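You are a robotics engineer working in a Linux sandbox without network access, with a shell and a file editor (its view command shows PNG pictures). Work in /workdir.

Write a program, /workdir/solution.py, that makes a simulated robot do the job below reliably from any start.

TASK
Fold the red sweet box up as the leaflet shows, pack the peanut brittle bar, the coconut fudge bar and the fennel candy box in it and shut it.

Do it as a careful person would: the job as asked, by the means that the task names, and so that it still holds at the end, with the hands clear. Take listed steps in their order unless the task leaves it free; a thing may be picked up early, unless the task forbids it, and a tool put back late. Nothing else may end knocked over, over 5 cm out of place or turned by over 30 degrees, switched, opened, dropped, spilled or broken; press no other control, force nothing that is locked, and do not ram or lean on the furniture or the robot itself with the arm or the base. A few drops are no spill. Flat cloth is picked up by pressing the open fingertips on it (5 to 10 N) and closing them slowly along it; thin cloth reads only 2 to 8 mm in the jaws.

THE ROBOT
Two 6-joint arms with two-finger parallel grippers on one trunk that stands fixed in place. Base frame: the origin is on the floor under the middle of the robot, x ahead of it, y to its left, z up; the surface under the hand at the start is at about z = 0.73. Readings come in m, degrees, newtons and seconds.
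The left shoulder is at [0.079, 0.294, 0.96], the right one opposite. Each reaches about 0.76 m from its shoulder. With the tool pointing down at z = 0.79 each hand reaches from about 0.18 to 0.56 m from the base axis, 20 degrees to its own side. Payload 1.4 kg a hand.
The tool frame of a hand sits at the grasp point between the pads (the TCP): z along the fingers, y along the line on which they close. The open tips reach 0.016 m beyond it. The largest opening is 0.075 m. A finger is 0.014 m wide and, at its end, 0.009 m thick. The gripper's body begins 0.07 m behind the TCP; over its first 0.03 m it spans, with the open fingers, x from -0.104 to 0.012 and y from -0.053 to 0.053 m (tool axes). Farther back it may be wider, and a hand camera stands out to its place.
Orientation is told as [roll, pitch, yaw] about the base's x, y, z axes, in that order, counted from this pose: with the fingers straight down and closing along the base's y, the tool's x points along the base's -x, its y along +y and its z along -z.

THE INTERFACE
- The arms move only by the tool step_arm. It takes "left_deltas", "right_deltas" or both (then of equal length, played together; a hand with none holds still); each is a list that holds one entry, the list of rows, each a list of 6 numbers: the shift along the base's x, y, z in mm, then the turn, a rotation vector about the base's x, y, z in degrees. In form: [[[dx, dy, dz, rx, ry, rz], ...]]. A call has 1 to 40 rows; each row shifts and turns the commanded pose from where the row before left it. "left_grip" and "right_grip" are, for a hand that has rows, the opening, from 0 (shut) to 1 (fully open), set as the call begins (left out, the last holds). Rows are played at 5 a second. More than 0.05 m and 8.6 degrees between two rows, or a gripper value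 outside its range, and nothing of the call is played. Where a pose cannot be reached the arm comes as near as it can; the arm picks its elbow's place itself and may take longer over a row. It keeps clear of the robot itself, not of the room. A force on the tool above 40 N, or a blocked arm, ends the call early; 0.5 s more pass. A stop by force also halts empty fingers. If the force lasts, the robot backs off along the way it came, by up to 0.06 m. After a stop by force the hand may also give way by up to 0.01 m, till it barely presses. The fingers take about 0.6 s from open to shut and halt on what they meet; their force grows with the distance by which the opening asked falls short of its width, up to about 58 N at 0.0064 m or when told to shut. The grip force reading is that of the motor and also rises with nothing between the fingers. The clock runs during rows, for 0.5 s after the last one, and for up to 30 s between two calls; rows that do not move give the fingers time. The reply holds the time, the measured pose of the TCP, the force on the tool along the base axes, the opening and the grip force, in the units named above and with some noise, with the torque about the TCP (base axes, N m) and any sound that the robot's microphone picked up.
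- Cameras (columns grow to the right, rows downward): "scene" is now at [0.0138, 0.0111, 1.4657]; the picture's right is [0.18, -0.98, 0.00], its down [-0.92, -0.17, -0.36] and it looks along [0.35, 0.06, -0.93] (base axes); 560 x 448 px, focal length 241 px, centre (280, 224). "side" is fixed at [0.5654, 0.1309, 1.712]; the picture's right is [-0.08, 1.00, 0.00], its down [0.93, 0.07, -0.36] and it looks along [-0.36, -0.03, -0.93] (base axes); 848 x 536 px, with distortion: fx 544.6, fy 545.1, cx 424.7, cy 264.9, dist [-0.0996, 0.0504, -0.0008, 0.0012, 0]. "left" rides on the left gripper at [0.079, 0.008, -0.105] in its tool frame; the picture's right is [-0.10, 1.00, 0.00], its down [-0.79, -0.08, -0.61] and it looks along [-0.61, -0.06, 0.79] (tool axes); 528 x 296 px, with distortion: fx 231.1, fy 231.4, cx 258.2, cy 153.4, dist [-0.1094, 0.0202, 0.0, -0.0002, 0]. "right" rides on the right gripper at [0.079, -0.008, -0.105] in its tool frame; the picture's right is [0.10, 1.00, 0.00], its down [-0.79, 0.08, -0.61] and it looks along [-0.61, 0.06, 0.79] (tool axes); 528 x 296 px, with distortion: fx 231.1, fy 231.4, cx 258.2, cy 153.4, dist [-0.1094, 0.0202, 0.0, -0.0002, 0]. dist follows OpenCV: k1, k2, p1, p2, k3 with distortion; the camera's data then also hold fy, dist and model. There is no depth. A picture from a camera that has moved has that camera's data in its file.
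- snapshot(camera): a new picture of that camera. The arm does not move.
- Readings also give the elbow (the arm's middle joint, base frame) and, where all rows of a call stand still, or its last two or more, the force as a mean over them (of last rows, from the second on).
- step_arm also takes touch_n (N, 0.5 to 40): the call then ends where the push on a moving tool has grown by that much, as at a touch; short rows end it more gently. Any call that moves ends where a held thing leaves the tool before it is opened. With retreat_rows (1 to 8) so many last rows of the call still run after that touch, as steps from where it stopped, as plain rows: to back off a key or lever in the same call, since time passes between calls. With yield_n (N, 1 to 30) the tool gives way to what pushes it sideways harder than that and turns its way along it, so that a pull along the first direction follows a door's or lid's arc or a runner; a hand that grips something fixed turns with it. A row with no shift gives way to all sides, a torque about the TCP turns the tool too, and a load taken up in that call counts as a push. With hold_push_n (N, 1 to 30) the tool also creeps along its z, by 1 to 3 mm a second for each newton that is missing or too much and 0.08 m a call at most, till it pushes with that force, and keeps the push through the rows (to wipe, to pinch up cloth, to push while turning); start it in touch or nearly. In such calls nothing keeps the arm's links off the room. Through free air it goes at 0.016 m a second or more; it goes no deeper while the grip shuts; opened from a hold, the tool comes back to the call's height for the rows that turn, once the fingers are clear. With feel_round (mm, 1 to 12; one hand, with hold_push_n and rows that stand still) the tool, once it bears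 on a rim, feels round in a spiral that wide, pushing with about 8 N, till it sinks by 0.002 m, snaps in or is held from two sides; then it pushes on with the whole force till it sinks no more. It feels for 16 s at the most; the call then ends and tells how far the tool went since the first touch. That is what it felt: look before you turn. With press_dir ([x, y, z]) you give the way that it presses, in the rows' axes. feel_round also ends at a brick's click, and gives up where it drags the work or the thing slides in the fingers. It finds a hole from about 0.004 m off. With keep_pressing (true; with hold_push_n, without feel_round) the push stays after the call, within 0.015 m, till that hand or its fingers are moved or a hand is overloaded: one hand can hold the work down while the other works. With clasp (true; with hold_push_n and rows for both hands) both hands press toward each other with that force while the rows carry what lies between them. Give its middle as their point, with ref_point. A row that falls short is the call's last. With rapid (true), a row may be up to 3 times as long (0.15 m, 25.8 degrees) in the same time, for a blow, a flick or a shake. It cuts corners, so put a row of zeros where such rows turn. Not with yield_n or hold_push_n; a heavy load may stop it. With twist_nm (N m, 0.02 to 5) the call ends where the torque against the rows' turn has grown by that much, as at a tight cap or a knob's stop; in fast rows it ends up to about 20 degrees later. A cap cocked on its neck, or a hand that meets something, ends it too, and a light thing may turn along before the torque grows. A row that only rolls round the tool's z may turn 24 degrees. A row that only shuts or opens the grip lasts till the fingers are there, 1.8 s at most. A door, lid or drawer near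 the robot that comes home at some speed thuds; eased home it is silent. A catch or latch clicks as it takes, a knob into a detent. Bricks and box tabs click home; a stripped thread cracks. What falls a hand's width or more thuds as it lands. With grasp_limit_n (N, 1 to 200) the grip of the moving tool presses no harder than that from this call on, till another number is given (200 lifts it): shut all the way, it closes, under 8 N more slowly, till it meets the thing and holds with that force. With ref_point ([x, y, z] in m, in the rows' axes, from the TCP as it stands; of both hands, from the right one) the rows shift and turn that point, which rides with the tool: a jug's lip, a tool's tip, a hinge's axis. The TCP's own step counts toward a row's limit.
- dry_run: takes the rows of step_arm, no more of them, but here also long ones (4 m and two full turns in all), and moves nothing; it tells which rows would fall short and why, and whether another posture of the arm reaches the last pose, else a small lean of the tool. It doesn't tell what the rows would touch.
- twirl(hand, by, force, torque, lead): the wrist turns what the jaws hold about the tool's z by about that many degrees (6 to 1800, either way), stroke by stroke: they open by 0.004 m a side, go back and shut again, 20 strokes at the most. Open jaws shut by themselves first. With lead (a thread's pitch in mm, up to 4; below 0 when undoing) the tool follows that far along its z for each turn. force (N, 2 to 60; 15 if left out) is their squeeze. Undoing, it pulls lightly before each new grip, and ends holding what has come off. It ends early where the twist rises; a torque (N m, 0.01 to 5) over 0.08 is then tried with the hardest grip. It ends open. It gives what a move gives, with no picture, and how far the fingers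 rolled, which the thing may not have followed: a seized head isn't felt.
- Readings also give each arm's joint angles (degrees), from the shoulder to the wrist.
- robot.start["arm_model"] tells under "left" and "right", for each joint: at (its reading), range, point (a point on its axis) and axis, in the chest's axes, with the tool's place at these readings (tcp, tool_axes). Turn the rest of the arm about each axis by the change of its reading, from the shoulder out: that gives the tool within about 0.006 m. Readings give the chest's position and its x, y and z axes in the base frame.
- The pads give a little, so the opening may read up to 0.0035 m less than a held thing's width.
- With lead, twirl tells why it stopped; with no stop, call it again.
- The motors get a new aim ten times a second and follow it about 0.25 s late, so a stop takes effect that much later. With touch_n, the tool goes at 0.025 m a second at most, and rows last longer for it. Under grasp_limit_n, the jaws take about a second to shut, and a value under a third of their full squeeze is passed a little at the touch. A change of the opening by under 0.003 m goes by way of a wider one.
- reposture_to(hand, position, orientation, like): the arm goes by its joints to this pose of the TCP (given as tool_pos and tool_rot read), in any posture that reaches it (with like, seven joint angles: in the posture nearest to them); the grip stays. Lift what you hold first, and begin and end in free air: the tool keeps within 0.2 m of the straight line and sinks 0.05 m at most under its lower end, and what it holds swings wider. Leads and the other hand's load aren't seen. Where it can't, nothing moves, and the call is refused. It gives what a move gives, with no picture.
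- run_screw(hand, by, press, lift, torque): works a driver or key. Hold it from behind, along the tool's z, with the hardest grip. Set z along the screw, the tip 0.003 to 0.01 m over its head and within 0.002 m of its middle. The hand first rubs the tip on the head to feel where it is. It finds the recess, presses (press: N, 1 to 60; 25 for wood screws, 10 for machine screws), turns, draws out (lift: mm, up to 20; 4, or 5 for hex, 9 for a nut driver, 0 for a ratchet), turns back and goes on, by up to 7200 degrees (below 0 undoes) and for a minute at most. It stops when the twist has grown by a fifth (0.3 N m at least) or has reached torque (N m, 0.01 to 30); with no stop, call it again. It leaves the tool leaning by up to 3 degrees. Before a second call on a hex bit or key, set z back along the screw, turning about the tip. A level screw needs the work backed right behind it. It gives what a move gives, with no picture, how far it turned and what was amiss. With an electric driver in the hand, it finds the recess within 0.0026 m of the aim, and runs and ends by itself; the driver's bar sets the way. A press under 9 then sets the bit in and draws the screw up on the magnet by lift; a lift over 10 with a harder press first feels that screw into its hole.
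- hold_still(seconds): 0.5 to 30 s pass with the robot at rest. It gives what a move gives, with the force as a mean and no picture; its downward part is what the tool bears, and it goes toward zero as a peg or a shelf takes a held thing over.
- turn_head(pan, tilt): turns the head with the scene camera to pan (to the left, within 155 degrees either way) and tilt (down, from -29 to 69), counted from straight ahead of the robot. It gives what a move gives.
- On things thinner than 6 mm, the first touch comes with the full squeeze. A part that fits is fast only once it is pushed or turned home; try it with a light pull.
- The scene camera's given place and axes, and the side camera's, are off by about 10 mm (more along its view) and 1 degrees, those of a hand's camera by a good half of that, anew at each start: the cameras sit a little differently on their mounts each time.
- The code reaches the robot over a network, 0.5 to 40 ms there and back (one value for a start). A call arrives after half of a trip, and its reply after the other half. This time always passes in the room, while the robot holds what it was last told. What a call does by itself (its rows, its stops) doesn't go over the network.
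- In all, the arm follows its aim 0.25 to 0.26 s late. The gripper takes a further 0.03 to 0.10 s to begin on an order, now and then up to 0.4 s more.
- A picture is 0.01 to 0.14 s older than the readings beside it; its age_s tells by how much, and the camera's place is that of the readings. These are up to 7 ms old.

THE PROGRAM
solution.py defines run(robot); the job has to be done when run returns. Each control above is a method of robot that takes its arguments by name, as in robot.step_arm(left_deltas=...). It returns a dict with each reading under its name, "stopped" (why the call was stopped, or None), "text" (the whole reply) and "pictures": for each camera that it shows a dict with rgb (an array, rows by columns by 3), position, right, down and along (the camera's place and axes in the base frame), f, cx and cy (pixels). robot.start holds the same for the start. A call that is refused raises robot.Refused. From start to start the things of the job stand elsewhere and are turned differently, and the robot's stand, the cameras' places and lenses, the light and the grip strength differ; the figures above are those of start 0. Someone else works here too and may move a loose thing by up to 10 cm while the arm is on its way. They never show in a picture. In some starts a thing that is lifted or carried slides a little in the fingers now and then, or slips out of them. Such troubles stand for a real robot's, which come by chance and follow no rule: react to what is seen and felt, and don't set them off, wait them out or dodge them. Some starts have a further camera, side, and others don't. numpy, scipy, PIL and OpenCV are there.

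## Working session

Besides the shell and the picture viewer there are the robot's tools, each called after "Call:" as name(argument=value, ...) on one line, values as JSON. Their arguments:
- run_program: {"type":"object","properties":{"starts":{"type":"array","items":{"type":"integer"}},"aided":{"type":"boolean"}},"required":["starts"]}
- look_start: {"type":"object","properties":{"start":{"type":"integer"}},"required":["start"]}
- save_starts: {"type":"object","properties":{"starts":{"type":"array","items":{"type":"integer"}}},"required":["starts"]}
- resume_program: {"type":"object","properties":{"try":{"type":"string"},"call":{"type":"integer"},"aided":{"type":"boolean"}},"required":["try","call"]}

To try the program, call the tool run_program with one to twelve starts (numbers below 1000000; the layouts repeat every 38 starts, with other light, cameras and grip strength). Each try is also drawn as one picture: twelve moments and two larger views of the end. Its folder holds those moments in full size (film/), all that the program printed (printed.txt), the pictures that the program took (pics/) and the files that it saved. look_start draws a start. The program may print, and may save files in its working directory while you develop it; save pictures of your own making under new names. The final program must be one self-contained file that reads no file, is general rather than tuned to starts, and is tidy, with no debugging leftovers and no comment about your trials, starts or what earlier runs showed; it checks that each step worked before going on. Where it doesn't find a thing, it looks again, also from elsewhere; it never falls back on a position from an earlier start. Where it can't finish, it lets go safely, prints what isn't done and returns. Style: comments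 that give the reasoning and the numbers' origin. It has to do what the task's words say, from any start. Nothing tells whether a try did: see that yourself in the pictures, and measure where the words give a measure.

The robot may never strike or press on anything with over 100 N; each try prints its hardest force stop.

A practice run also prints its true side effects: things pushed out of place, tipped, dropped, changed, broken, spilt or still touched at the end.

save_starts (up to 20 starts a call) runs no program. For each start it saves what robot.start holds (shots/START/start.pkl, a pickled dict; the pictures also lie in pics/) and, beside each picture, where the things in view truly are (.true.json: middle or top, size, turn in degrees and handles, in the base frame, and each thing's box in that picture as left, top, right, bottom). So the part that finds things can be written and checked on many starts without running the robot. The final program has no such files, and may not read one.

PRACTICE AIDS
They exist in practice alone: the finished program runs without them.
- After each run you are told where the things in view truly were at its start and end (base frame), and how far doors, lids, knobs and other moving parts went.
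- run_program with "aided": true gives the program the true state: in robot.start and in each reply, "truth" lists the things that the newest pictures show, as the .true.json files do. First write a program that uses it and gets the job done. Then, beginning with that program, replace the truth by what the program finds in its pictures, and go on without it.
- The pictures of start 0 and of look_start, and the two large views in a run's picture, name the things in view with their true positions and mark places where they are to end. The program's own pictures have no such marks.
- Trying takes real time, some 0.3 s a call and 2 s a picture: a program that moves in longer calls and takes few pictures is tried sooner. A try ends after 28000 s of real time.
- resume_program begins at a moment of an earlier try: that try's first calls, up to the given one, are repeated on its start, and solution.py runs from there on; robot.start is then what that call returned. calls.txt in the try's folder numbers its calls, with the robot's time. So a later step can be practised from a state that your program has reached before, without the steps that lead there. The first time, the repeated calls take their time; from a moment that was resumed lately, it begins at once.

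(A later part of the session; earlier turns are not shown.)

```bash
cd /workdir; ls; wc -l src/*.py; for s in 0 16 18 31 34 12; do echo "=== $s"; grep -E "TROUBLE|WRONG|NOTE|STAGE|PLACE" runs/097_start$s/log.txt | cut -c1-220 | tail -60; done
```

```text
__pycache__
a.txt
b.txt
build.py
built.py
core.py
dev.py
dp.py
e.py
e1_walls.py
ed.py
f0.txt
f16.txt
f22.txt
f28.txt
f3.txt
f31.txt
f34.txt
f4.txt
f7.txt
fake.py
fake0.py
feas.py
ff.sh
geo.py
lg.py
lib0.py
lk.py
model.py
mont.py
p93.py
pics
plan.py
runs
shots
solution.py
solution_dev.py
src
src_091
src_092
src_095
src_097
start0
survey.py
t1.py
t10.py
t11.py
t12.py
t13.py
t14.py
t15.py
t16.py
t17.py
t18.py
t19.py
t2.py
t20.py
t21.py
t22.py
t23.py
t24.py
t25.py
t26.py
t27.py
t28.py
t29.py
t3.py
t30.py
t31.py
t32.py
t33.py
t34.py
t35.py
t36.py
t37.py
t38.py
t39.py
t4.py
t40.py
t41.py
t42.py
t43.py
t44.py
t45.py
t46.py
t47.py
t48.py
t49.py
t5.py
t50.py
t51.py
t52.py
t6.py
t60.py
t61.py
t62.py
t63.py
t64.py
t65.py
t66.py
t67.py
t68.py
t69.py
t7.py
t70.py
t71.py
t72.py
t73.py
t8.py
t9.py
v
vis0.py
vw.py
   179 src/10_geometry.py
   100 src/20_blank.py
   163 src/30_arm.py
   323 src/40_hand.py
   386 src/50_sight.py
   313 src/60_job.py
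   314 src/70_place.py
   148 src/75_sweets.py
   507 src/80_fold.py
    47 src/90_run.py
  2480 total
=== 0
0 0s STAGE survey()
80 111s STAGE fold_front()
205 334s PLACE [ 390. -180.  -54.] right [12.]
226 391s STAGE fold_back()
226 391s PLACE [ 405. -200.  -36.] right [12.]
268 461s PLACE [ 397.2 -189.5  -35.9] right [6.6]
287 499s PLACE [ 300. -120.  -24.] right [12.]
343 591s PLACE [ 330. -120.   12.] right [12.]
370 657s STAGE fold_ear(1,back)
370 657s PLACE [ 322.  -102.6    4.9] right [12.]
398 716s STAGE fold_ear(1,front)
398 716s PLACE [ 324.2 -105.2    4.9] right [12.]
416 749s STAGE fold_ear(-1,back)
416 749s PLACE [405. -20.  30.] left [4.5]
470 842s STAGE fold_ear(-1,front)
470 842s PLACE [390. -20.  12.] left [12.]
493 907s TROUBLE OutOfReach('the right arm cannot reach') ['counted:128', 'fold_ear:17', 'fold_ear:2131', 'arrange:1686', 'bring:1677', 'hold:1616', 'approach:722', 'travel:673']
498 912s PLACE [390. -40.  12.] left [12.]
538 990s STAGE fold_side(-1)
538 990s PLACE [345. -60. -12.] left [12.]
564 1052s PLACE [347.1 -61.2 -11.7] left [12.]
592 1122s PLACE [315. -60.  -6.] left [12.]
615 1172s PLACE [375. -60.  -6.] left [12.]
633 1214s NOTE stopped in row 5 (left hand): the held thing left the tool; the commanded pose is now the measured one {'stopped in row 5 (left hand)': 'the held thing left the tool; the commanded pose is now the measured
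636 1219s NOTE stopped in row 3 (left hand): the held thing left the tool; the commanded pose is now the measured one {'stopped in row 3 (left hand)': 'the held thing left the tool; the commanded pose is now the measured
642 1227s NOTE  {'heard': 'click, click'}
651 1238s STAGE fold_side(1)
651 1238s PLACE [390. -60.   0.] right [12.]
690 1315s PLACE [377.9 -57.9   1.9] right [10.1]
718 1382s PLACE [378.  -57.4   2.5] right [12.]
730 1412s NOTE stopped in row 3 (right hand): the held thing left the tool; the commanded pose is now the measured one {'stopped in row 3 (right hand)': 'the held thing left the tool; the commanded pose is now the measur
731 1413s NOTE stopped in row 1 (right hand): the held thing left the tool; the commanded pose is now the measured one {'stopped in row 1 (right hand)': 'the held thing left the tool; the commanded pose is now the measur
737 1421s NOTE  {'heard': 'click, click'}
746 1435s STAGE pack(peanutbrittlebar)
746 1435s PLACE [380.8 -53.3   2.8] left [6.2]
782 1499s TROUBLE Trouble('the peanut brittle bar is not to be seen') ['counted:128', 'pack:1925', 'spot:1471']
787 1504s PLACE [375. -40.   0.] left [12.]
843 1590s TROUBLE Trouble('the peanut brittle bar is not to be seen') ['counted:128', 'pack:1925', 'spot:1471']
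848 1596s PLACE [371.2 -46.   -1.3] left [12.]
879 1642s TROUBLE Trouble('the peanut brittle bar is not to be seen') ['counted:128', 'pack:1925', 'spot:1471']
884 1649s PLACE [370.5 -44.6  -1.1] left [12.]
919 1708s TROUBLE Trouble('the peanut brittle bar is not to be seen') ['counted:128', 'pack:1925', 'spot:1471']
924 1712s PLACE [370.1 -46.5  -1.4] left [12.]
955 1765s TROUBLE Trouble('the peanut brittle bar is not to be seen') ['counted:128', 'pack:1925', 'spot:1471']
963 1777s PLACE [370.8 -44.   -2. ] left [12.]
998 1834s TROUBLE Trouble('the peanut brittle bar is not to be seen') ['counted:128', 'pack:1931', 'set_aside:1875', 'spot:1471']
=== 16
0 0s STAGE survey()
80 118s STAGE fold_front()
126 213s NOTE stopped in row 1 (left hand): the force on the tool passed its limit at 40 N (the readings are from after the stop); the commanded pose is now the measured one {'stopped in row 1 (left hand)': 'the force on
126 213s TROUBLE Trouble('stopped in row 1 (left hand): the force on the tool passed its limit at 40 N (the readings are from after the stop); the commanded pose is now the measured one') ['counted:128', 'fold_front:2089
145 246s NOTE stopped in row 2 (left hand): the force on the tool passed its limit at 40 N (the readings are from after the stop); the commanded pose is now the measured one {'stopped in row 2 (left hand)': 'the force on
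145 246s TROUBLE Trouble('stopped in row 2 (left hand): the force on the tool passed its limit at 40 N (the readings are from after the stop); the commanded pose is now the measured one') ['counted:128', 'fold_front:2089
174 292s PLACE [495. 100.  72.] left [12.]
195 344s STAGE fold_back()
195 344s PLACE [480. 100.  30.] left [12.]
237 426s PLACE [480. 100.  24.] left [12.]
263 477s PLACE [345. 200.  42.] left [8.8]
332 579s PLACE [465. 160.  18.] left [12.]
359 642s STAGE fold_ear(1,back)
359 642s PLACE [375. 200.   6.] right [5.7]
388 701s STAGE fold_ear(1,front)
388 701s PLACE [376.5 204.5   5.4] right [8.5]
407 748s STAGE fold_ear(-1,back)
407 748s PLACE [405. 180.  24.] left [12.]
445 819s STAGE fold_ear(-1,front)
445 819s PLACE [420. 180.  24.] left [12.]
448 836s NOTE  {'left hand out of reach, approached as far as the arm can': "row 38 (row 38: the arm would meet the robot's body; short by 0.001 m and 4.0 degrees)"}
449 837s TROUBLE OutOfReach('the left hand fell short') ['counted:128', 'fold_ear:17', 'fold_ear:2133', 'approach:722', 'travel:689', 'go:577']
462 851s PLACE [435. 180.  18.] left [12.]
490 898s STAGE fold_side(-1)
490 898s PLACE [425.1 178.1  18.1] left [7.4]
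499 924s NOTE  {'left hand out of reach, approached as far as the arm can': "row 1 (row 1: the arm would meet the robot's body; short by 0.008 m and 1.0 degrees)"}
500 926s TROUBLE OutOfReach('the left hand fell short') ['counted:128', 'fold_side:2304', 'crease_side:2195', 'play:2010', 'move:610', 'go:577']
516 946s PLACE [450. 160.  12.] left [12.]
545 1004s PLACE [450. 160.  12.] left [12.]
573 1078s PLACE [450. 160.  30.] left [12.]
596 1124s PLACE [465. 160.  24.] left [12.]
615 1163s NOTE stopped in row 3 (left hand): the held thing left the tool; the commanded pose is now the measured one {'stopped in row 3 (left hand)': 'the held thing left the tool; the commanded pose is now the measured
621 1172s NOTE  {'heard': 'click, click'}
630 1186s LOOK 2v 357 0.88 0.001 cpu5.9  [456.2 159.1  24. ] err [ 0.8 -0.2 -0.1] {'back ear': -5, 'left inner': 8} WRONG
630 1186s STAGE fold_side(1)
630 1186s PLACE [390. 180.  24.] right [12.]
669 1264s PLACE [396.8 184.   23.9] right [11.6]
697 1334s PLACE [397.5 185.9  23.8] right [12.]
707 1356s NOTE stopped in row 3 (right hand): the held thing left the tool; the commanded pose is now the measured one {'stopped in row 3 (right hand)': 'the held thing left the tool; the commanded pose is now the measur
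710 1360s NOTE stopped in row 3 (right hand): the held thing left the tool; the commanded pose is now the measured one {'stopped in row 3 (right hand)': 'the held thing left the tool; the commanded pose is now the measur
713 1364s NOTE stopped in row 3 (right hand): the held thing left the tool; the commanded pose is now the measured one {'stopped in row 3 (right hand)': 'the held thing left the tool; the commanded pose is now the measur
719 1374s NOTE  {'heard': 'click, click'}
728 1385s STAGE pack(peanutbrittlebar)
728 1385s PLACE [400.2 188.   24.7] left [12.]
775 1484s STAGE pack(coconutfudgebar)
775 1484s PLACE [401.5 185.3  24.4] left [12.]
787 1505s NOTE stopped in row 1 (left hand): the held thing left the tool; the commanded pose is now the measured one {'stopped in row 1 (left hand)': 'the held thing left the tool; the commanded pose is now the measured
788 1512s TROUBLE Trouble('the coconut fudge bar slipped out') ['counted:128', 'pack:1934', 'transfer:1859']
793 1522s PLACE [401.6 183.   24. ] left [12.]
824 1566s TROUBLE Trouble('the coconut fudge bar is not to be seen') ['counted:128', 'pack:1925', 'spot:1471']
829 1570s PLACE [398.9 182.2  24.1] left [12.]
864 1626s TROUBLE Trouble('the coconut fudge bar is not to be seen') ['counted:128', 'pack:1925', 'spot:1471']
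869 1636s PLACE [400.4 184.6  24.5] left [12.]
900 1686s TROUBLE Trouble('the coconut fudge bar is not to be seen') ['counted:128', 'pack:1925', 'spot:1471']
905 1694s PLACE [401.  183.3  25.2] left [12.]
939 1747s TROUBLE Trouble('the coconut fudge bar is not to be seen') ['counted:128', 'pack:1925', 'spot:1471']
944 1753s PLACE [397.8 183.5  24.2] left [12.]
986 1819s TROUBLE Trouble('the coconut fudge bar is not to be seen') ['counted:128', 'pack:1925', 'spot:1471']
=== 18
186 338s NOTE stopped in row 9 (right hand): the held thing left the tool; the commanded pose is now the measured one {'stopped in row 9 (right hand)': 'the held thing left the tool; the commanded pose is now the measure
187 339s NOTE stopped in row 1 (right hand): the held thing left the tool; the commanded pose is now the measured one {'stopped in row 1 (right hand)': 'the held thing left the tool; the commanded pose is now the measure
198 353s PLACE [ 358.3 -177.8    0.1] right [12.]
208 377s NOTE stopped in row 9 (right hand): the arm was blocked; the commanded pose is now the measured one {'stopped in row 9 (right hand)': 'the arm was blocked; the commanded pose is now the measured one'}
208 377s TROUBLE Trouble('stopped in row 9 (right hand): the arm was blocked; the commanded pose is now the measured one') ['counted:128', 'fold_back:2106', 'play:2012', 'move:610', 'go:584']
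224 398s LOOK 2v 316 0.74 0.013 cpu19.1  [ 372.6 -163.2   -9.7] err [-3.4  1.9 -2.6] {} WRONG
224 398s PLACE [ 360. -180.    0.] right [12.]
228 431s TROUBLE Trouble('the jaws missed the card') ['counted:128', 'fold_back:2103', 'arrange:1686', 'bring:1677', 'hold:1619', 'shut_jaws:1491']
236 440s PLACE [285. -80. -18.] right [12.]
248 461s TROUBLE Trouble('the fennel candy box slipped out') ['counted:128', 'fold_back:2107', 'arrange:1685', 'make_way:1910', 'set_aside:1896', 'transfer:1859']
258 474s PLACE [ 285. -120.  -18.] right [9.2]
274 503s PLACE [ 360. -140.    6.] right [12.]
301 571s STAGE fold_ear(1,back)
301 571s PLACE [ 345.7 -129.6    3.9] right [12.]
315 603s TROUBLE Trouble('the fennel candy box slipped out') ['counted:128', 'fold_ear:17', 'fold_ear:2131', 'arrange:1685', 'make_way:1910', 'set_aside:1896', 'transfer:1859']
325 616s PLACE [ 346.8 -129.9    4. ] right [12.]
353 666s STAGE fold_ear(1,front)
353 666s PLACE [ 347.8 -128.5    4.2] right [12.]
371 709s STAGE fold_ear(-1,back)
371 709s PLACE [405. -20.  30.] left [4.8]
386 743s TROUBLE Trouble('the jaws missed the coconut fudge bar') ['counted:128', 'fold_ear:17', 'fold_ear:2131', 'arrange:1685', 'make_way:1910', 'set_aside:1896', 'transfer:1846']
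391 749s PLACE [405. -20.  30.] left [4.8]
403 771s TROUBLE Trouble('the coconut fudge bar slipped out') ['counted:128', 'fold_ear:17', 'fold_ear:2131', 'arrange:1685', 'make_way:1910', 'set_aside:1896', 'transfer:1859']
413 785s PLACE [405. -20.  30.] left [4.8]
442 846s STAGE fold_ear(-1,front)
442 846s PLACE [ 360. -140.    0.] left [12.]
468 899s STAGE fold_side(-1)
468 899s PLACE [ 345. -180.  -12.] left [12.]
495 950s PLACE [ 345.2 -178.8  -12.1] left [12.]
514 992s PLACE [ 344.9 -178.4  -12. ] left [12.]
542 1066s PLACE [ 330. -140.    0.] left [12.]
565 1111s PLACE [ 375. -140.    0.] left [12.]
583 1153s NOTE stopped in row 3 (left hand): the held thing left the tool; the commanded pose is now the measured one {'stopped in row 3 (left hand)': 'the held thing left the tool; the commanded pose is now the measured
587 1158s NOTE stopped in row 3 (left hand): the held thing left the tool; the commanded pose is now the measured one {'stopped in row 3 (left hand)': 'the held thing left the tool; the commanded pose is now the measured
593 1166s NOTE  {'heard': 'click, click'}
602 1177s STAGE fold_side(1)
602 1177s PLACE [ 420. -100.   -6.] right [12.]
641 1251s PLACE [ 412.8 -104.    -5.4] right [10.]
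669 1317s PLACE [ 420. -100.  -12.] right [12.]
686 1352s NOTE stopped in row 3 (right hand): the held thing left the tool; the commanded pose is now the measured one {'stopped in row 3 (right hand)': 'the held thing left the tool; the commanded pose is now the measur
694 1364s NOTE  {'heard': 'click, click'}
703 1378s STAGE pack(peanutbrittlebar)
703 1378s PLACE [360. -60. -12.] left [12.]
751 1456s TROUBLE Trouble('the peanut brittle bar is not to be seen') ['counted:128', 'pack:1925', 'spot:1471']
756 1462s PLACE [365.4 -65.9 -13.4] left [9.3]
778 1507s STAGE pack(coconutfudgebar)
778 1507s PLACE [363.1 -67.6 -12.4] left [6.6]
786 1525s NOTE  {'left hand out of reach, approached as far as the arm can': "row 3 (row 3: the arm would meet the robot's body; short by 0.007 m and 0.0 degrees)"}
787 1526s TROUBLE OutOfReach('the left hand fell short') ['counted:128', 'pack:1934', 'transfer:1842', 'go:577']
795 1535s PLACE [315. -60. -12.] left [12.]
810 1564s LOOK 1v 205 0.76 0.002 cpu2.9  [315.3 -59.5 -12.1] err [-4.1 -1.   1. ] {'flap': 8, 'wing': 7, 'left top': -4} WRONG
824 1593s TROUBLE Trouble('the coconut fudge bar slipped out') ['counted:128', 'pack:1934', 'transfer:1859']
829 1600s PLACE [315. -60. -12.] left [12.]
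871 1662s TROUBLE Trouble('the coconut fudge bar is not to be seen') ['counted:128', 'pack:1925', 'spot:1471']
876 1669s PLACE [314.5 -58.3 -11.7] left [12.]
920 1734s TROUBLE Trouble('the coconut fudge bar is not to be seen') ['counted:128', 'pack:1925', 'spot:1471']
925 1741s PLACE [313.5 -58.5 -12. ] left [12.]
972 1816s TROUBLE Trouble('the coconut fudge bar is not to be seen') ['counted:128', 'pack:1925', 'spot:1471']
979 1828s PLACE [315. -60. -12.] left [12.]
1026 1908s TROUBLE Trouble('the coconut fudge bar is not to be seen') ['counted:128', 'pack:1925', 'spot:1471']
=== 31
0 0s STAGE survey()
82 117s STAGE fold_front()
123 214s NOTE stopped in row 3 (right hand): the force on the tool passed its limit at 40 N (the readings are from after the stop); the commanded pose is now the measured one {'stopped in row 3 (right hand)': 'the force 
123 214s TROUBLE Trouble('stopped in row 3 (right hand): the force on the tool passed its limit at 40 N (the readings are from after the stop); the commanded pose is now the measured one') ['counted:128', 'fold_front:208
169 286s PLACE [ 369.3 -234.9  -60.9] right [12.]
193 341s STAGE fold_back()
193 341s PLACE [ 330. -280.  -18.] right [3.8]
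226 402s NOTE stopped in row 9 (right hand): the arm was blocked; the commanded pose is now the measured one {'stopped in row 9 (right hand)': 'the arm was blocked; the commanded pose is now the measured one'}
226 402s TROUBLE Trouble('stopped in row 9 (right hand): the arm was blocked; the commanded pose is now the measured one') ['counted:128', 'fold_back:2106', 'play:2012', 'move:610', 'go:584']
242 422s PLACE [ 330. -280.  -18.] right [3.8]
281 484s NOTE stopped in row 1 (right hand): the force on the tool passed its limit at 40 N (the readings are from after the stop); the commanded pose is now the measured one {'stopped in row 1 (right hand)': 'the force 
281 484s TROUBLE Trouble('stopped in row 1 (right hand): the force on the tool passed its limit at 40 N (the readings are from after the stop); the commanded pose is now the measured one') ['counted:128', 'fold_back:2106
297 506s PLACE [ 330. -280.  -18.] right [4.8]
315 541s NOTE stopped in row 9 (right hand): the arm was blocked; the commanded pose is now the measured one {'stopped in row 9 (right hand)': 'the arm was blocked; the commanded pose is now the measured one'}
315 541s TROUBLE Trouble('stopped in row 9 (right hand): the arm was blocked; the commanded pose is now the measured one') ['counted:128', 'fold_back:2106', 'play:2012', 'move:610', 'go:584']
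331 565s PLACE [ 330. -200.  -36.] right [5.6]
342 602s PLACE [ 360. -220.    0.] right [12.]
369 665s STAGE fold_ear(1,back)
369 665s PLACE [ 357.7 -207.6   -6.7] right [10.3]
397 716s STAGE fold_ear(1,front)
397 716s PLACE [ 358.2 -206.5   -6.1] right [7.8]
415 750s STAGE fold_ear(-1,back)
415 750s PLACE [ 357.8 -205.    -5.8] left [6.4]
452 843s STAGE fold_ear(-1,front)
452 843s PLACE [ 360. -200.  -12.] left [12.]
478 910s STAGE fold_side(-1)
478 910s PLACE [ 345.2 -200.6  -12.2] left [7.1]
493 939s NOTE stopped in row 4 (left hand): the held thing left the tool; the commanded pose is now the measured one {'stopped in row 4 (left hand)': 'the held thing left the tool; the commanded pose is now the measured 
496 942s TROUBLE Trouble('the coconut fudge bar slipped out') ['counted:128', 'fold_side:2304', 'crease_side:2191', 'arrange:1685', 'make_way:1910', 'set_aside:1896', 'transfer:1859']
505 959s PLACE [ 390. -180.  -30.] left [12.]
558 1055s PLACE [ 388.3 -180.7  -30.5] left [12.]
586 1126s PLACE [ 375. -160.    0.] left [12.]
615 1225s PLACE [ 369.5 -159.7   -0.4] left [8.5]
633 1266s NOTE  {'heard': 'click, click'}
643 1286s STAGE fold_side(1)
643 1286s PLACE [ 390. -160.    0.] right [12.]
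682 1368s PLACE [ 377.8 -154.     1.5] right [8.7]
710 1434s PLACE [ 380.  -155.5    1.4] right [10.5]
721 1460s NOTE stopped in row 2 (right hand): the held thing left the tool; the commanded pose is now the measured one {'stopped in row 2 (right hand)': 'the held thing left the tool; the commanded pose is now the measur
727 1468s NOTE  {'heard': 'click, click'}
736 1479s STAGE pack(peanutbrittlebar)
736 1479s PLACE [ 382.  -154.3    2. ] right [12.]
763 1529s STAGE pack(coconutfudgebar)
763 1529s PLACE [345. -80. -30.] left [12.]
803 1598s STAGE pack(fennelcandybox)
803 1598s PLACE [335.8 -77.1 -28.6] left [8.9]
825 1633s PLACE [337.9 -76.2 -28.4] left [10.8]
847 1671s STAGE fold_wing(1)
847 1671s PLACE [336.6 -75.9 -28.5] right [8.2]
867 1707s NOTE  {'right hand out of reach, approached as far as the arm can': 'row 2 (row 2: the arm would meet the other arm; short by 0.004 m and 0.0 degrees)'}
874 1719s TROUBLE Trouble('the box does not look as it should') ['counted:128', 'fold_wing:2337', 'arrange:1692', 'look:1384']
911 1798s TROUBLE Trouble('the box does not look as it should') ['look:1384']
943 1855s TROUBLE Trouble('the box does not look as it should') ['look:1384']
975 1914s TROUBLE Trouble('the box does not look as it should') ['look:1384']
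1007 1964s TROUBLE Trouble('the box does not look as it should') ['look:1384']
=== 34
0 0s STAGE survey()
89 101s STAGE fold_front()
153 229s PLACE [ 381.8 -167.2  -71.3] right [12.]
175 284s STAGE fold_back()
175 284s PLACE [ 330. -280.  -18.] right [3.1]
211 351s NOTE stopped in row 9 (right hand): the arm was blocked; the commanded pose is now the measured one {'stopped in row 9 (right hand)': 'the arm was blocked; the commanded pose is now the measured one'}
211 351s TROUBLE Trouble('stopped in row 9 (right hand): the arm was blocked; the commanded pose is now the measured one') ['counted:128', 'fold_back:2106', 'play:2012', 'move:610', 'go:584']
227 373s PLACE [ 330. -280.  -18.] right [2.8]
254 420s PLACE [ 315. -140.  -30.] right [9.6]
262 437s PLACE [ 360. -140.    6.] right [12.]
289 501s STAGE fold_ear(1,back)
289 501s PLACE [ 348.8 -134.3    4.1] right [10.]
302 534s NOTE  {'the right forearm leant on something, up to 27 N': ''}
303 536s NOTE stopped in row 6 (right hand): the arm was blocked; the commanded pose is now the measured one {'the right forearm leant on something, up to 36 N': '', 'stopped in row 6 (right hand)': 'the arm was blocked;
303 536s TROUBLE Trouble('stopped in row 6 (right hand): the arm was blocked; the commanded pose is now the measured one') ['counted:128', 'fold_ear:17', 'fold_ear:2133', 'approach:722', 'travel:689', 'go:584']
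313 551s PLACE [ 351.5 -134.9    4.7] right [9.8]
339 596s STAGE fold_ear(1,front)
339 596s PLACE [ 351.4 -133.9    4.3] right [10.]
357 628s STAGE fold_ear(-1,back)
357 628s PLACE [ 349.8 -133.4    4.5] left [10.]
390 704s STAGE fold_ear(-1,front)
390 704s PLACE [ 360. -140.    0.] left [12.]
416 765s STAGE fold_side(-1)
416 765s PLACE [ 360. -140.  -12.] left [12.]
442 810s PLACE [ 355.3 -139.9  -11.9] left [10.7]
470 877s PLACE [ 345. -140.   -6.] left [12.]
493 925s PLACE [ 360. -160.   -6.] left [12.]
512 966s NOTE stopped in row 3 (left hand): the held thing left the tool; the commanded pose is now the measured one {'stopped in row 3 (left hand)': 'the held thing left the tool; the commanded pose is now the measured 
528 986s PLACE [ 354.1 -156.8   -6.5] left [9.6]
552 1035s PLACE [ 354.8 -157.1   -6.9] left [10.3]
562 1061s NOTE  {'heard': 'click, click'}
571 1076s STAGE fold_side(1)
571 1076s PLACE [ 420. -160.   -6.] right [12.]
610 1159s PLACE [ 409.2 -152.6   -5.1] right [9.2]
638 1226s PLACE [ 405. -160.  -24.] right [12.]
662 1277s PLACE [ 420. -160.  -12.] right [12.]
685 1321s NOTE  {'heard': 'click, click'}
694 1336s STAGE pack(peanutbrittlebar)
694 1336s PLACE [360. -80. -36.] left [12.]
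726 1392s PLACE [360.6 -82.  -36.2] left [11.4]
741 1430s NOTE stopped in row 4 (left hand): the arm was blocked (forearm on something outside); the commanded pose is now the measured one {'the left forearm leant on something, up to 12 N': '', 'stopped in row 4 (left 
741 1430s TROUBLE OutOfReach('the left hand finds no clear way') ['counted:128', 'pack:1934', 'transfer:1855', 'travel:693']
776 1504s TROUBLE Trouble('the box does not look as it should') ['look:1384']
808 1582s TROUBLE Trouble('the box does not look as it should') ['look:1384']
840 1643s TROUBLE Trouble('the box does not look as it should') ['look:1384']
872 1701s TROUBLE Trouble('the box does not look as it should') ['look:1384']
904 1781s TROUBLE Trouble('the box does not look as it should') ['look:1384']
936 1843s TROUBLE Trouble('the box does not look as it should') ['look:1384']
968 1889s TROUBLE Trouble('the box does not look as it should') ['look:1384']
=== 12
0 0s STAGE survey()
80 118s STAGE fold_front()
100 171s PLACE [435.   0. -60.] right [12.]
121 226s STAGE fold_back()
121 226s PLACE [450. -20. -30.] right [12.]
155 279s NOTE stopped in row 1 (right hand): the force on the tool passed its limit at 40 N (the readings are from after the stop); the commanded pose is now the measured one {'stopped in row 1 (right hand)': 'the force 
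155 279s TROUBLE Trouble('stopped in row 1 (right hand): the force on the tool passed its limit at 40 N (the readings are from after the stop); the commanded pose is now the measured one') ['counted:128', 'fold_back:2106
171 297s PLACE [448.  -17.1 -29.3] right [12.]
198 350s PLACE [448.8 -17.  -29.5] right [12.]
217 390s PLACE [405. 140.  36.] left [3.4]
270 477s PLACE [405. 140.   0.] left [12.]
297 543s STAGE fold_ear(1,back)
304 562s TROUBLE Trouble('the box had to be towed') ['counted:128', 'fold_ear:16', 'tow:1657']
312 577s PLACE [405. 120.   0.] right [12.]
340 632s STAGE fold_ear(1,front)
340 632s PLACE [407.8 122.    0.1] right [12.]
359 672s STAGE fold_ear(-1,back)
359 672s PLACE [408.7 122.1   0. ] left [6.6]
389 728s TROUBLE Trouble('the jaws missed the card') ['counted:128', 'fold_ear:17', 'fold_ear:2131', 'arrange:1688', 'hold:1619', 'shut_jaws:1491']
400 742s PLACE [402.9 125.    1. ] left [6.7]
420 808s TROUBLE Trouble('the jaws missed the card') ['counted:128', 'fold_ear:17', 'fold_ear:2131', 'arrange:1688', 'hold:1619', 'shut_jaws:1491']
431 822s PLACE [391.1 134.3   1.3] left [6.7]
435 835s TROUBLE Trouble('the jaws missed the card') ['counted:128', 'fold_ear:17', 'fold_ear:2131', 'arrange:1688', 'hold:1619', 'shut_jaws:1491']
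446 852s PLACE [376.6 147.6  -1.8] left [8.8]
450 863s TROUBLE Trouble('the jaws missed the card') ['counted:128', 'fold_ear:17', 'fold_ear:2131', 'arrange:1688', 'hold:1619', 'shut_jaws:1491']
461 877s LOOK 2v 447 0.84 0.000 cpu2.8  [371.4 160.6  -3.3] err [ 0.9 -0.7 -0.2] {'front ear': -17} WRONG
461 877s PLACE [390.  60.  -6.] left [12.]
465 889s TROUBLE Trouble('the jaws missed the card') ['counted:128', 'fold_ear:17', 'fold_ear:2131', 'arrange:1686', 'bring:1677', 'hold:1619', 'shut_jaws:1491']
473 897s LOOK 1v 212 0.89 0.010 cpu0.5  [371.3 167.   -3.7] err [2.7 0.1 0.3] {'front ear': -17} WRONG
476 901s LOOK 2v 394 0.87 0.002 cpu2.4  [371.3 167.   -3.7] err [ 0.8 -0.5  0. ] {'front ear': -17} WRONG
```

```bash
cd /workdir; cat src/75_sweets.py
```

```text
# ---------------------------------------------------------------------------------------------------- the sweets

def list_grasps():
    """Grasps across a sweet's width in its own frame, and what each costs: upright and square is best."""
    lean, roll, yaw, flip = (values.ravel() for values in np.meshgrid(np.arange(-50, 51, 5), [0, -7, 7, -14, 14],
                                                                      [0, -12, 12, -24, 24], [90, -90]))
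    poses = at((0, 0, 0), rz(yaw) @ rx(roll) @ ry(lean) @ rz(flip) @ DOWN)
    lift = 2.5 - put(poses, np.vstack(hand_parts(45)))[..., 2].min(-1)
    return moved(poses, np.outer(lift, Z))[lift < 13], (np.abs(lean) + 3 * np.abs(roll) + 2 * np.abs(yaw))[lift < 13]


GRASPS, GRASP_COSTS = list_grasps()
UPRIGHT = GRASPS[GRASP_COSTS == 0]


def opening(name):
    return SWEETS[name][0][1] + 22


def choose_grasp(job, name, hands, goal=None):
    """The cheapest grasp that a hand reaches, if given also with the sweet at the goal: (cost, hand, grasp), or None."""
    options, pose = [], job.sweets[name]
    fingers = put(pose @ GRASPS, np.vstack(hand_parts(opening(name))[:2])[::3])
    gaps = [sweet_distance(other, place, fingers).min(-1) for other, place in job.sweets.items()
            if other != name and place[2, 3] > pose[2, 3] - 8]
    gaps.append(job.card_distance(put(pose @ GRASPS, np.vstack(hand_parts(opening(name)))[::4])).min(-1) + 3 * (pose[2, 3] > 0))
    costs = GRASP_COSTS + 8 * np.maximum(4 - np.min(gaps, 0), 0)
    for hand in hands:
        ease = np.min([hand.ease(moved(end @ GRASPS, up * Z)) for end in (pose, pose if goal is None else goal)
                       for up in (0, 50)], 0)
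        # Each time that an arm has failed to reach, more room is asked for.
        cost = np.where(ease > min(2 + 1.5 * len(job.awkward), 7), costs + 3 * np.maximum(AMPLE - ease, 0), np.inf)
        options.append((cost.min(), hand, GRASPS[cost.argmin()]))
    best = min(options, key=lambda option: option[0])
    return best if np.isfinite(best[0]) else None


def held(hand, name):
    return 10 < hand.width < opening(name) - 6


def transfer(hand, name, grasp, goal, height):
    """Pick a sweet up and lay it down at the goal, coming from that height."""
    job = hand.job
    hand.clear_way()
    hand.travel(moved(job.sweets[name] @ grasp, 70 * Z), OPEN)
    # Loose things get moved about, so the last look comes just before the hand goes down.
    found = find_sweet(name, [hand.snap()], job.tints)
    if found and norm(found[0][1][:3, 3] - job.sweets[name][:3, 3]) > 12:
        raise Trouble(f'the {name} has moved')
    pose = job.sweets[name] @ grasp
    hand.go(moved(pose, 25 * Z), grip=opening(name))
    hand.go(pose, step=10)
    hand.go(grip=0, squeeze=18, wait=6)
    hand.go(moved(pose, 45 * Z), step=15)
    if not held(hand, name):
        raise Trouble(f'the jaws missed the {name}')
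    hand.load = put(inv(grasp), solid(name))
    try:
        hand.travel(moved(goal @ grasp, height * Z))
        if held(hand, name):
            hand.go(moved(goal @ grasp, 15 * Z), step=20)
            hand.go(goal @ grasp, step=8)
    except Trouble:
        if held(hand, name):                # it is laid back, not dropped
            hand.travel(moved(pose, 45 * Z))
            hand.go(pose, step=10)
        raise
    if not held(hand, name):
        raise Trouble(f'the {name} slipped out')
    job.sweets[name], hand.load = goal, np.zeros((0, 3))
    hand.go(grip=opening(name) - 4, wait=3)
    hand.go(moved(hand.aim, (height + 20) * Z), step=20)


def draw_out(job, name):
    """Push a sweet that no hand can grasp toward the middle of the table, square to one of its sides."""
    pose, sides = job.sweets[name], np.array([X, Y, -X, -Y])
    starts = put(pose, 3 * Z - sides * (np.array(SWEETS[name][0]) / 2 + 24))
    drag(job, starts, sides @ pose[:3, :3].T, unit(vector(400, .7 * pose[1, 3], 0) - pose[:3, 3]), 0)


def set_aside(job, name):
    """Lay a sweet where it is easy to pick up again, away from where the box and the hands have been or will be."""
    job.let_go()
    job.spot(name)
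    choice = choose_grasp(job, name, job.hands.values())
    if choice is None:
        return draw_out(job, name)
    _, hand, grasp = choice
    goals = lying(*np.mgrid[140:540:20, -560:561:20, 0:360:30].reshape(3, -1))
    outlines = put(goals, block(*footprint(name)[::2], 30))
    ease = np.minimum(hand.ease(goals @ grasp), np.max([hand.ease(goals @ upright) for upright in UPRIGHT], 0))
    gaps = [FLOOR.read(np.minimum(job.room.table, job.room.free), outlines) + 15, job.card_distance(outlines)]
    gaps += [sweet_distance(other, pose, outlines) for other, pose in job.sweets.items() if other != name]
    gap = np.min(gaps, (0, 2))
    # The box is worked on in front of either shoulder, and its panels reach about 300 mm from its middle.
    busy = [job.box[:3, 3], vector(400, 110 * hand.side, 0), vector(400, -110 * hand.side, 0)]
    scores = (np.minimum(FLOOR.read(FLOOR.distance(job.swept), outlines).min(-1), 70) + np.minimum(gap, 60) / 2
              + np.minimum(cKDTree(busy).query(goals[:, :3, 3])[0], 360) / 4 + 3 * np.minimum(ease, AMPLE)
              - norm(goals[:, :3, 3] - job.sweets[name][:3, 3]) / 50)
    allowed = np.flatnonzero((gap > 30) & (ease > 5))
    if not len(allowed):
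        raise Trouble(f'there is no room for the {name}')
    goal = goals[allowed[scores[allowed].argmax()]]
    if norm(difference(goal, job.sweets[name])) > 25:
        transfer(hand, name, grasp, goal, 50)
    job.fresh = False


def make_way(job, boxes, poses, spots=np.zeros((0, 3))):
    """Set aside the sweets that the box would meet on its way, or the hands at its end. Tells whether there were any."""
    card = put(boxes, np.vstack([rim(job.angles), block((-93, -59, 0), (93, 59, 1), 24)])).reshape(-1, 3)
    points = np.vstack([card, spots, *[hand.points(hand.world(pose, boxes[-1]), OPEN) for hand, pose, _ in poses]])
    job.swept |= FLOOR.fill(hull_of(points[points[:, 2] < 40]))
    # A sweet that has been moved twice is left where it is: it comes to no harm by being pushed along.
    in_the_way = [name for name, pose in job.sweets.items() if name not in job.packed and job.moves.count(name) < 2
                  and sweet_distance(name, pose, points).min() < 20]
    for name in in_the_way:
        job.moves.append(name)
        set_aside(job, name)
    return bool(in_the_way)


def stowed(job, name):
    """Whether a sweet lies in the box, clear of the strips along the walls where the wings and the flap come down."""
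    return (np.abs(put(inv(job.box) @ job.sweets[name], footprint(name))[:, :2] - (0, 6)) < (76, 53)).all()


def pack(job, name):
    """Stack a sweet in the middle of the box."""
    goal = shift(vector(0, -4, job.stack_height() + 1))
    upright = [moved(goal @ UPRIGHT[0], up * Z) for up in (0, 90)]
    side = LEFT if job.sweets[name][1, 3] > -100 else RIGHT
    hand = arrange(job, upright, [side])
    job.spot(name)
    if not stowed(job, name):
        choices = [(choose_grasp(job, name, [hand], job.box @ goal @ rz(turn)), turn) for turn in (0, 180)]
        # Leaning by more than 20 degrees, the hand would not fit between the walls.
        choices = [(*choice, turn) for choice, turn in choices if choice and choice[2][2, 2] < -cos(21)]
        if not choices:
            return set_aside(job, name)
        _, _, grasp, turn = min(choices, key=lambda choice: choice[0])
        job.fresh = False
        transfer(hand, name, grasp, job.box @ goal @ rz(turn), 85)
        job.spot(name)
    if stowed(job, name):
        job.packed.append(name)
```

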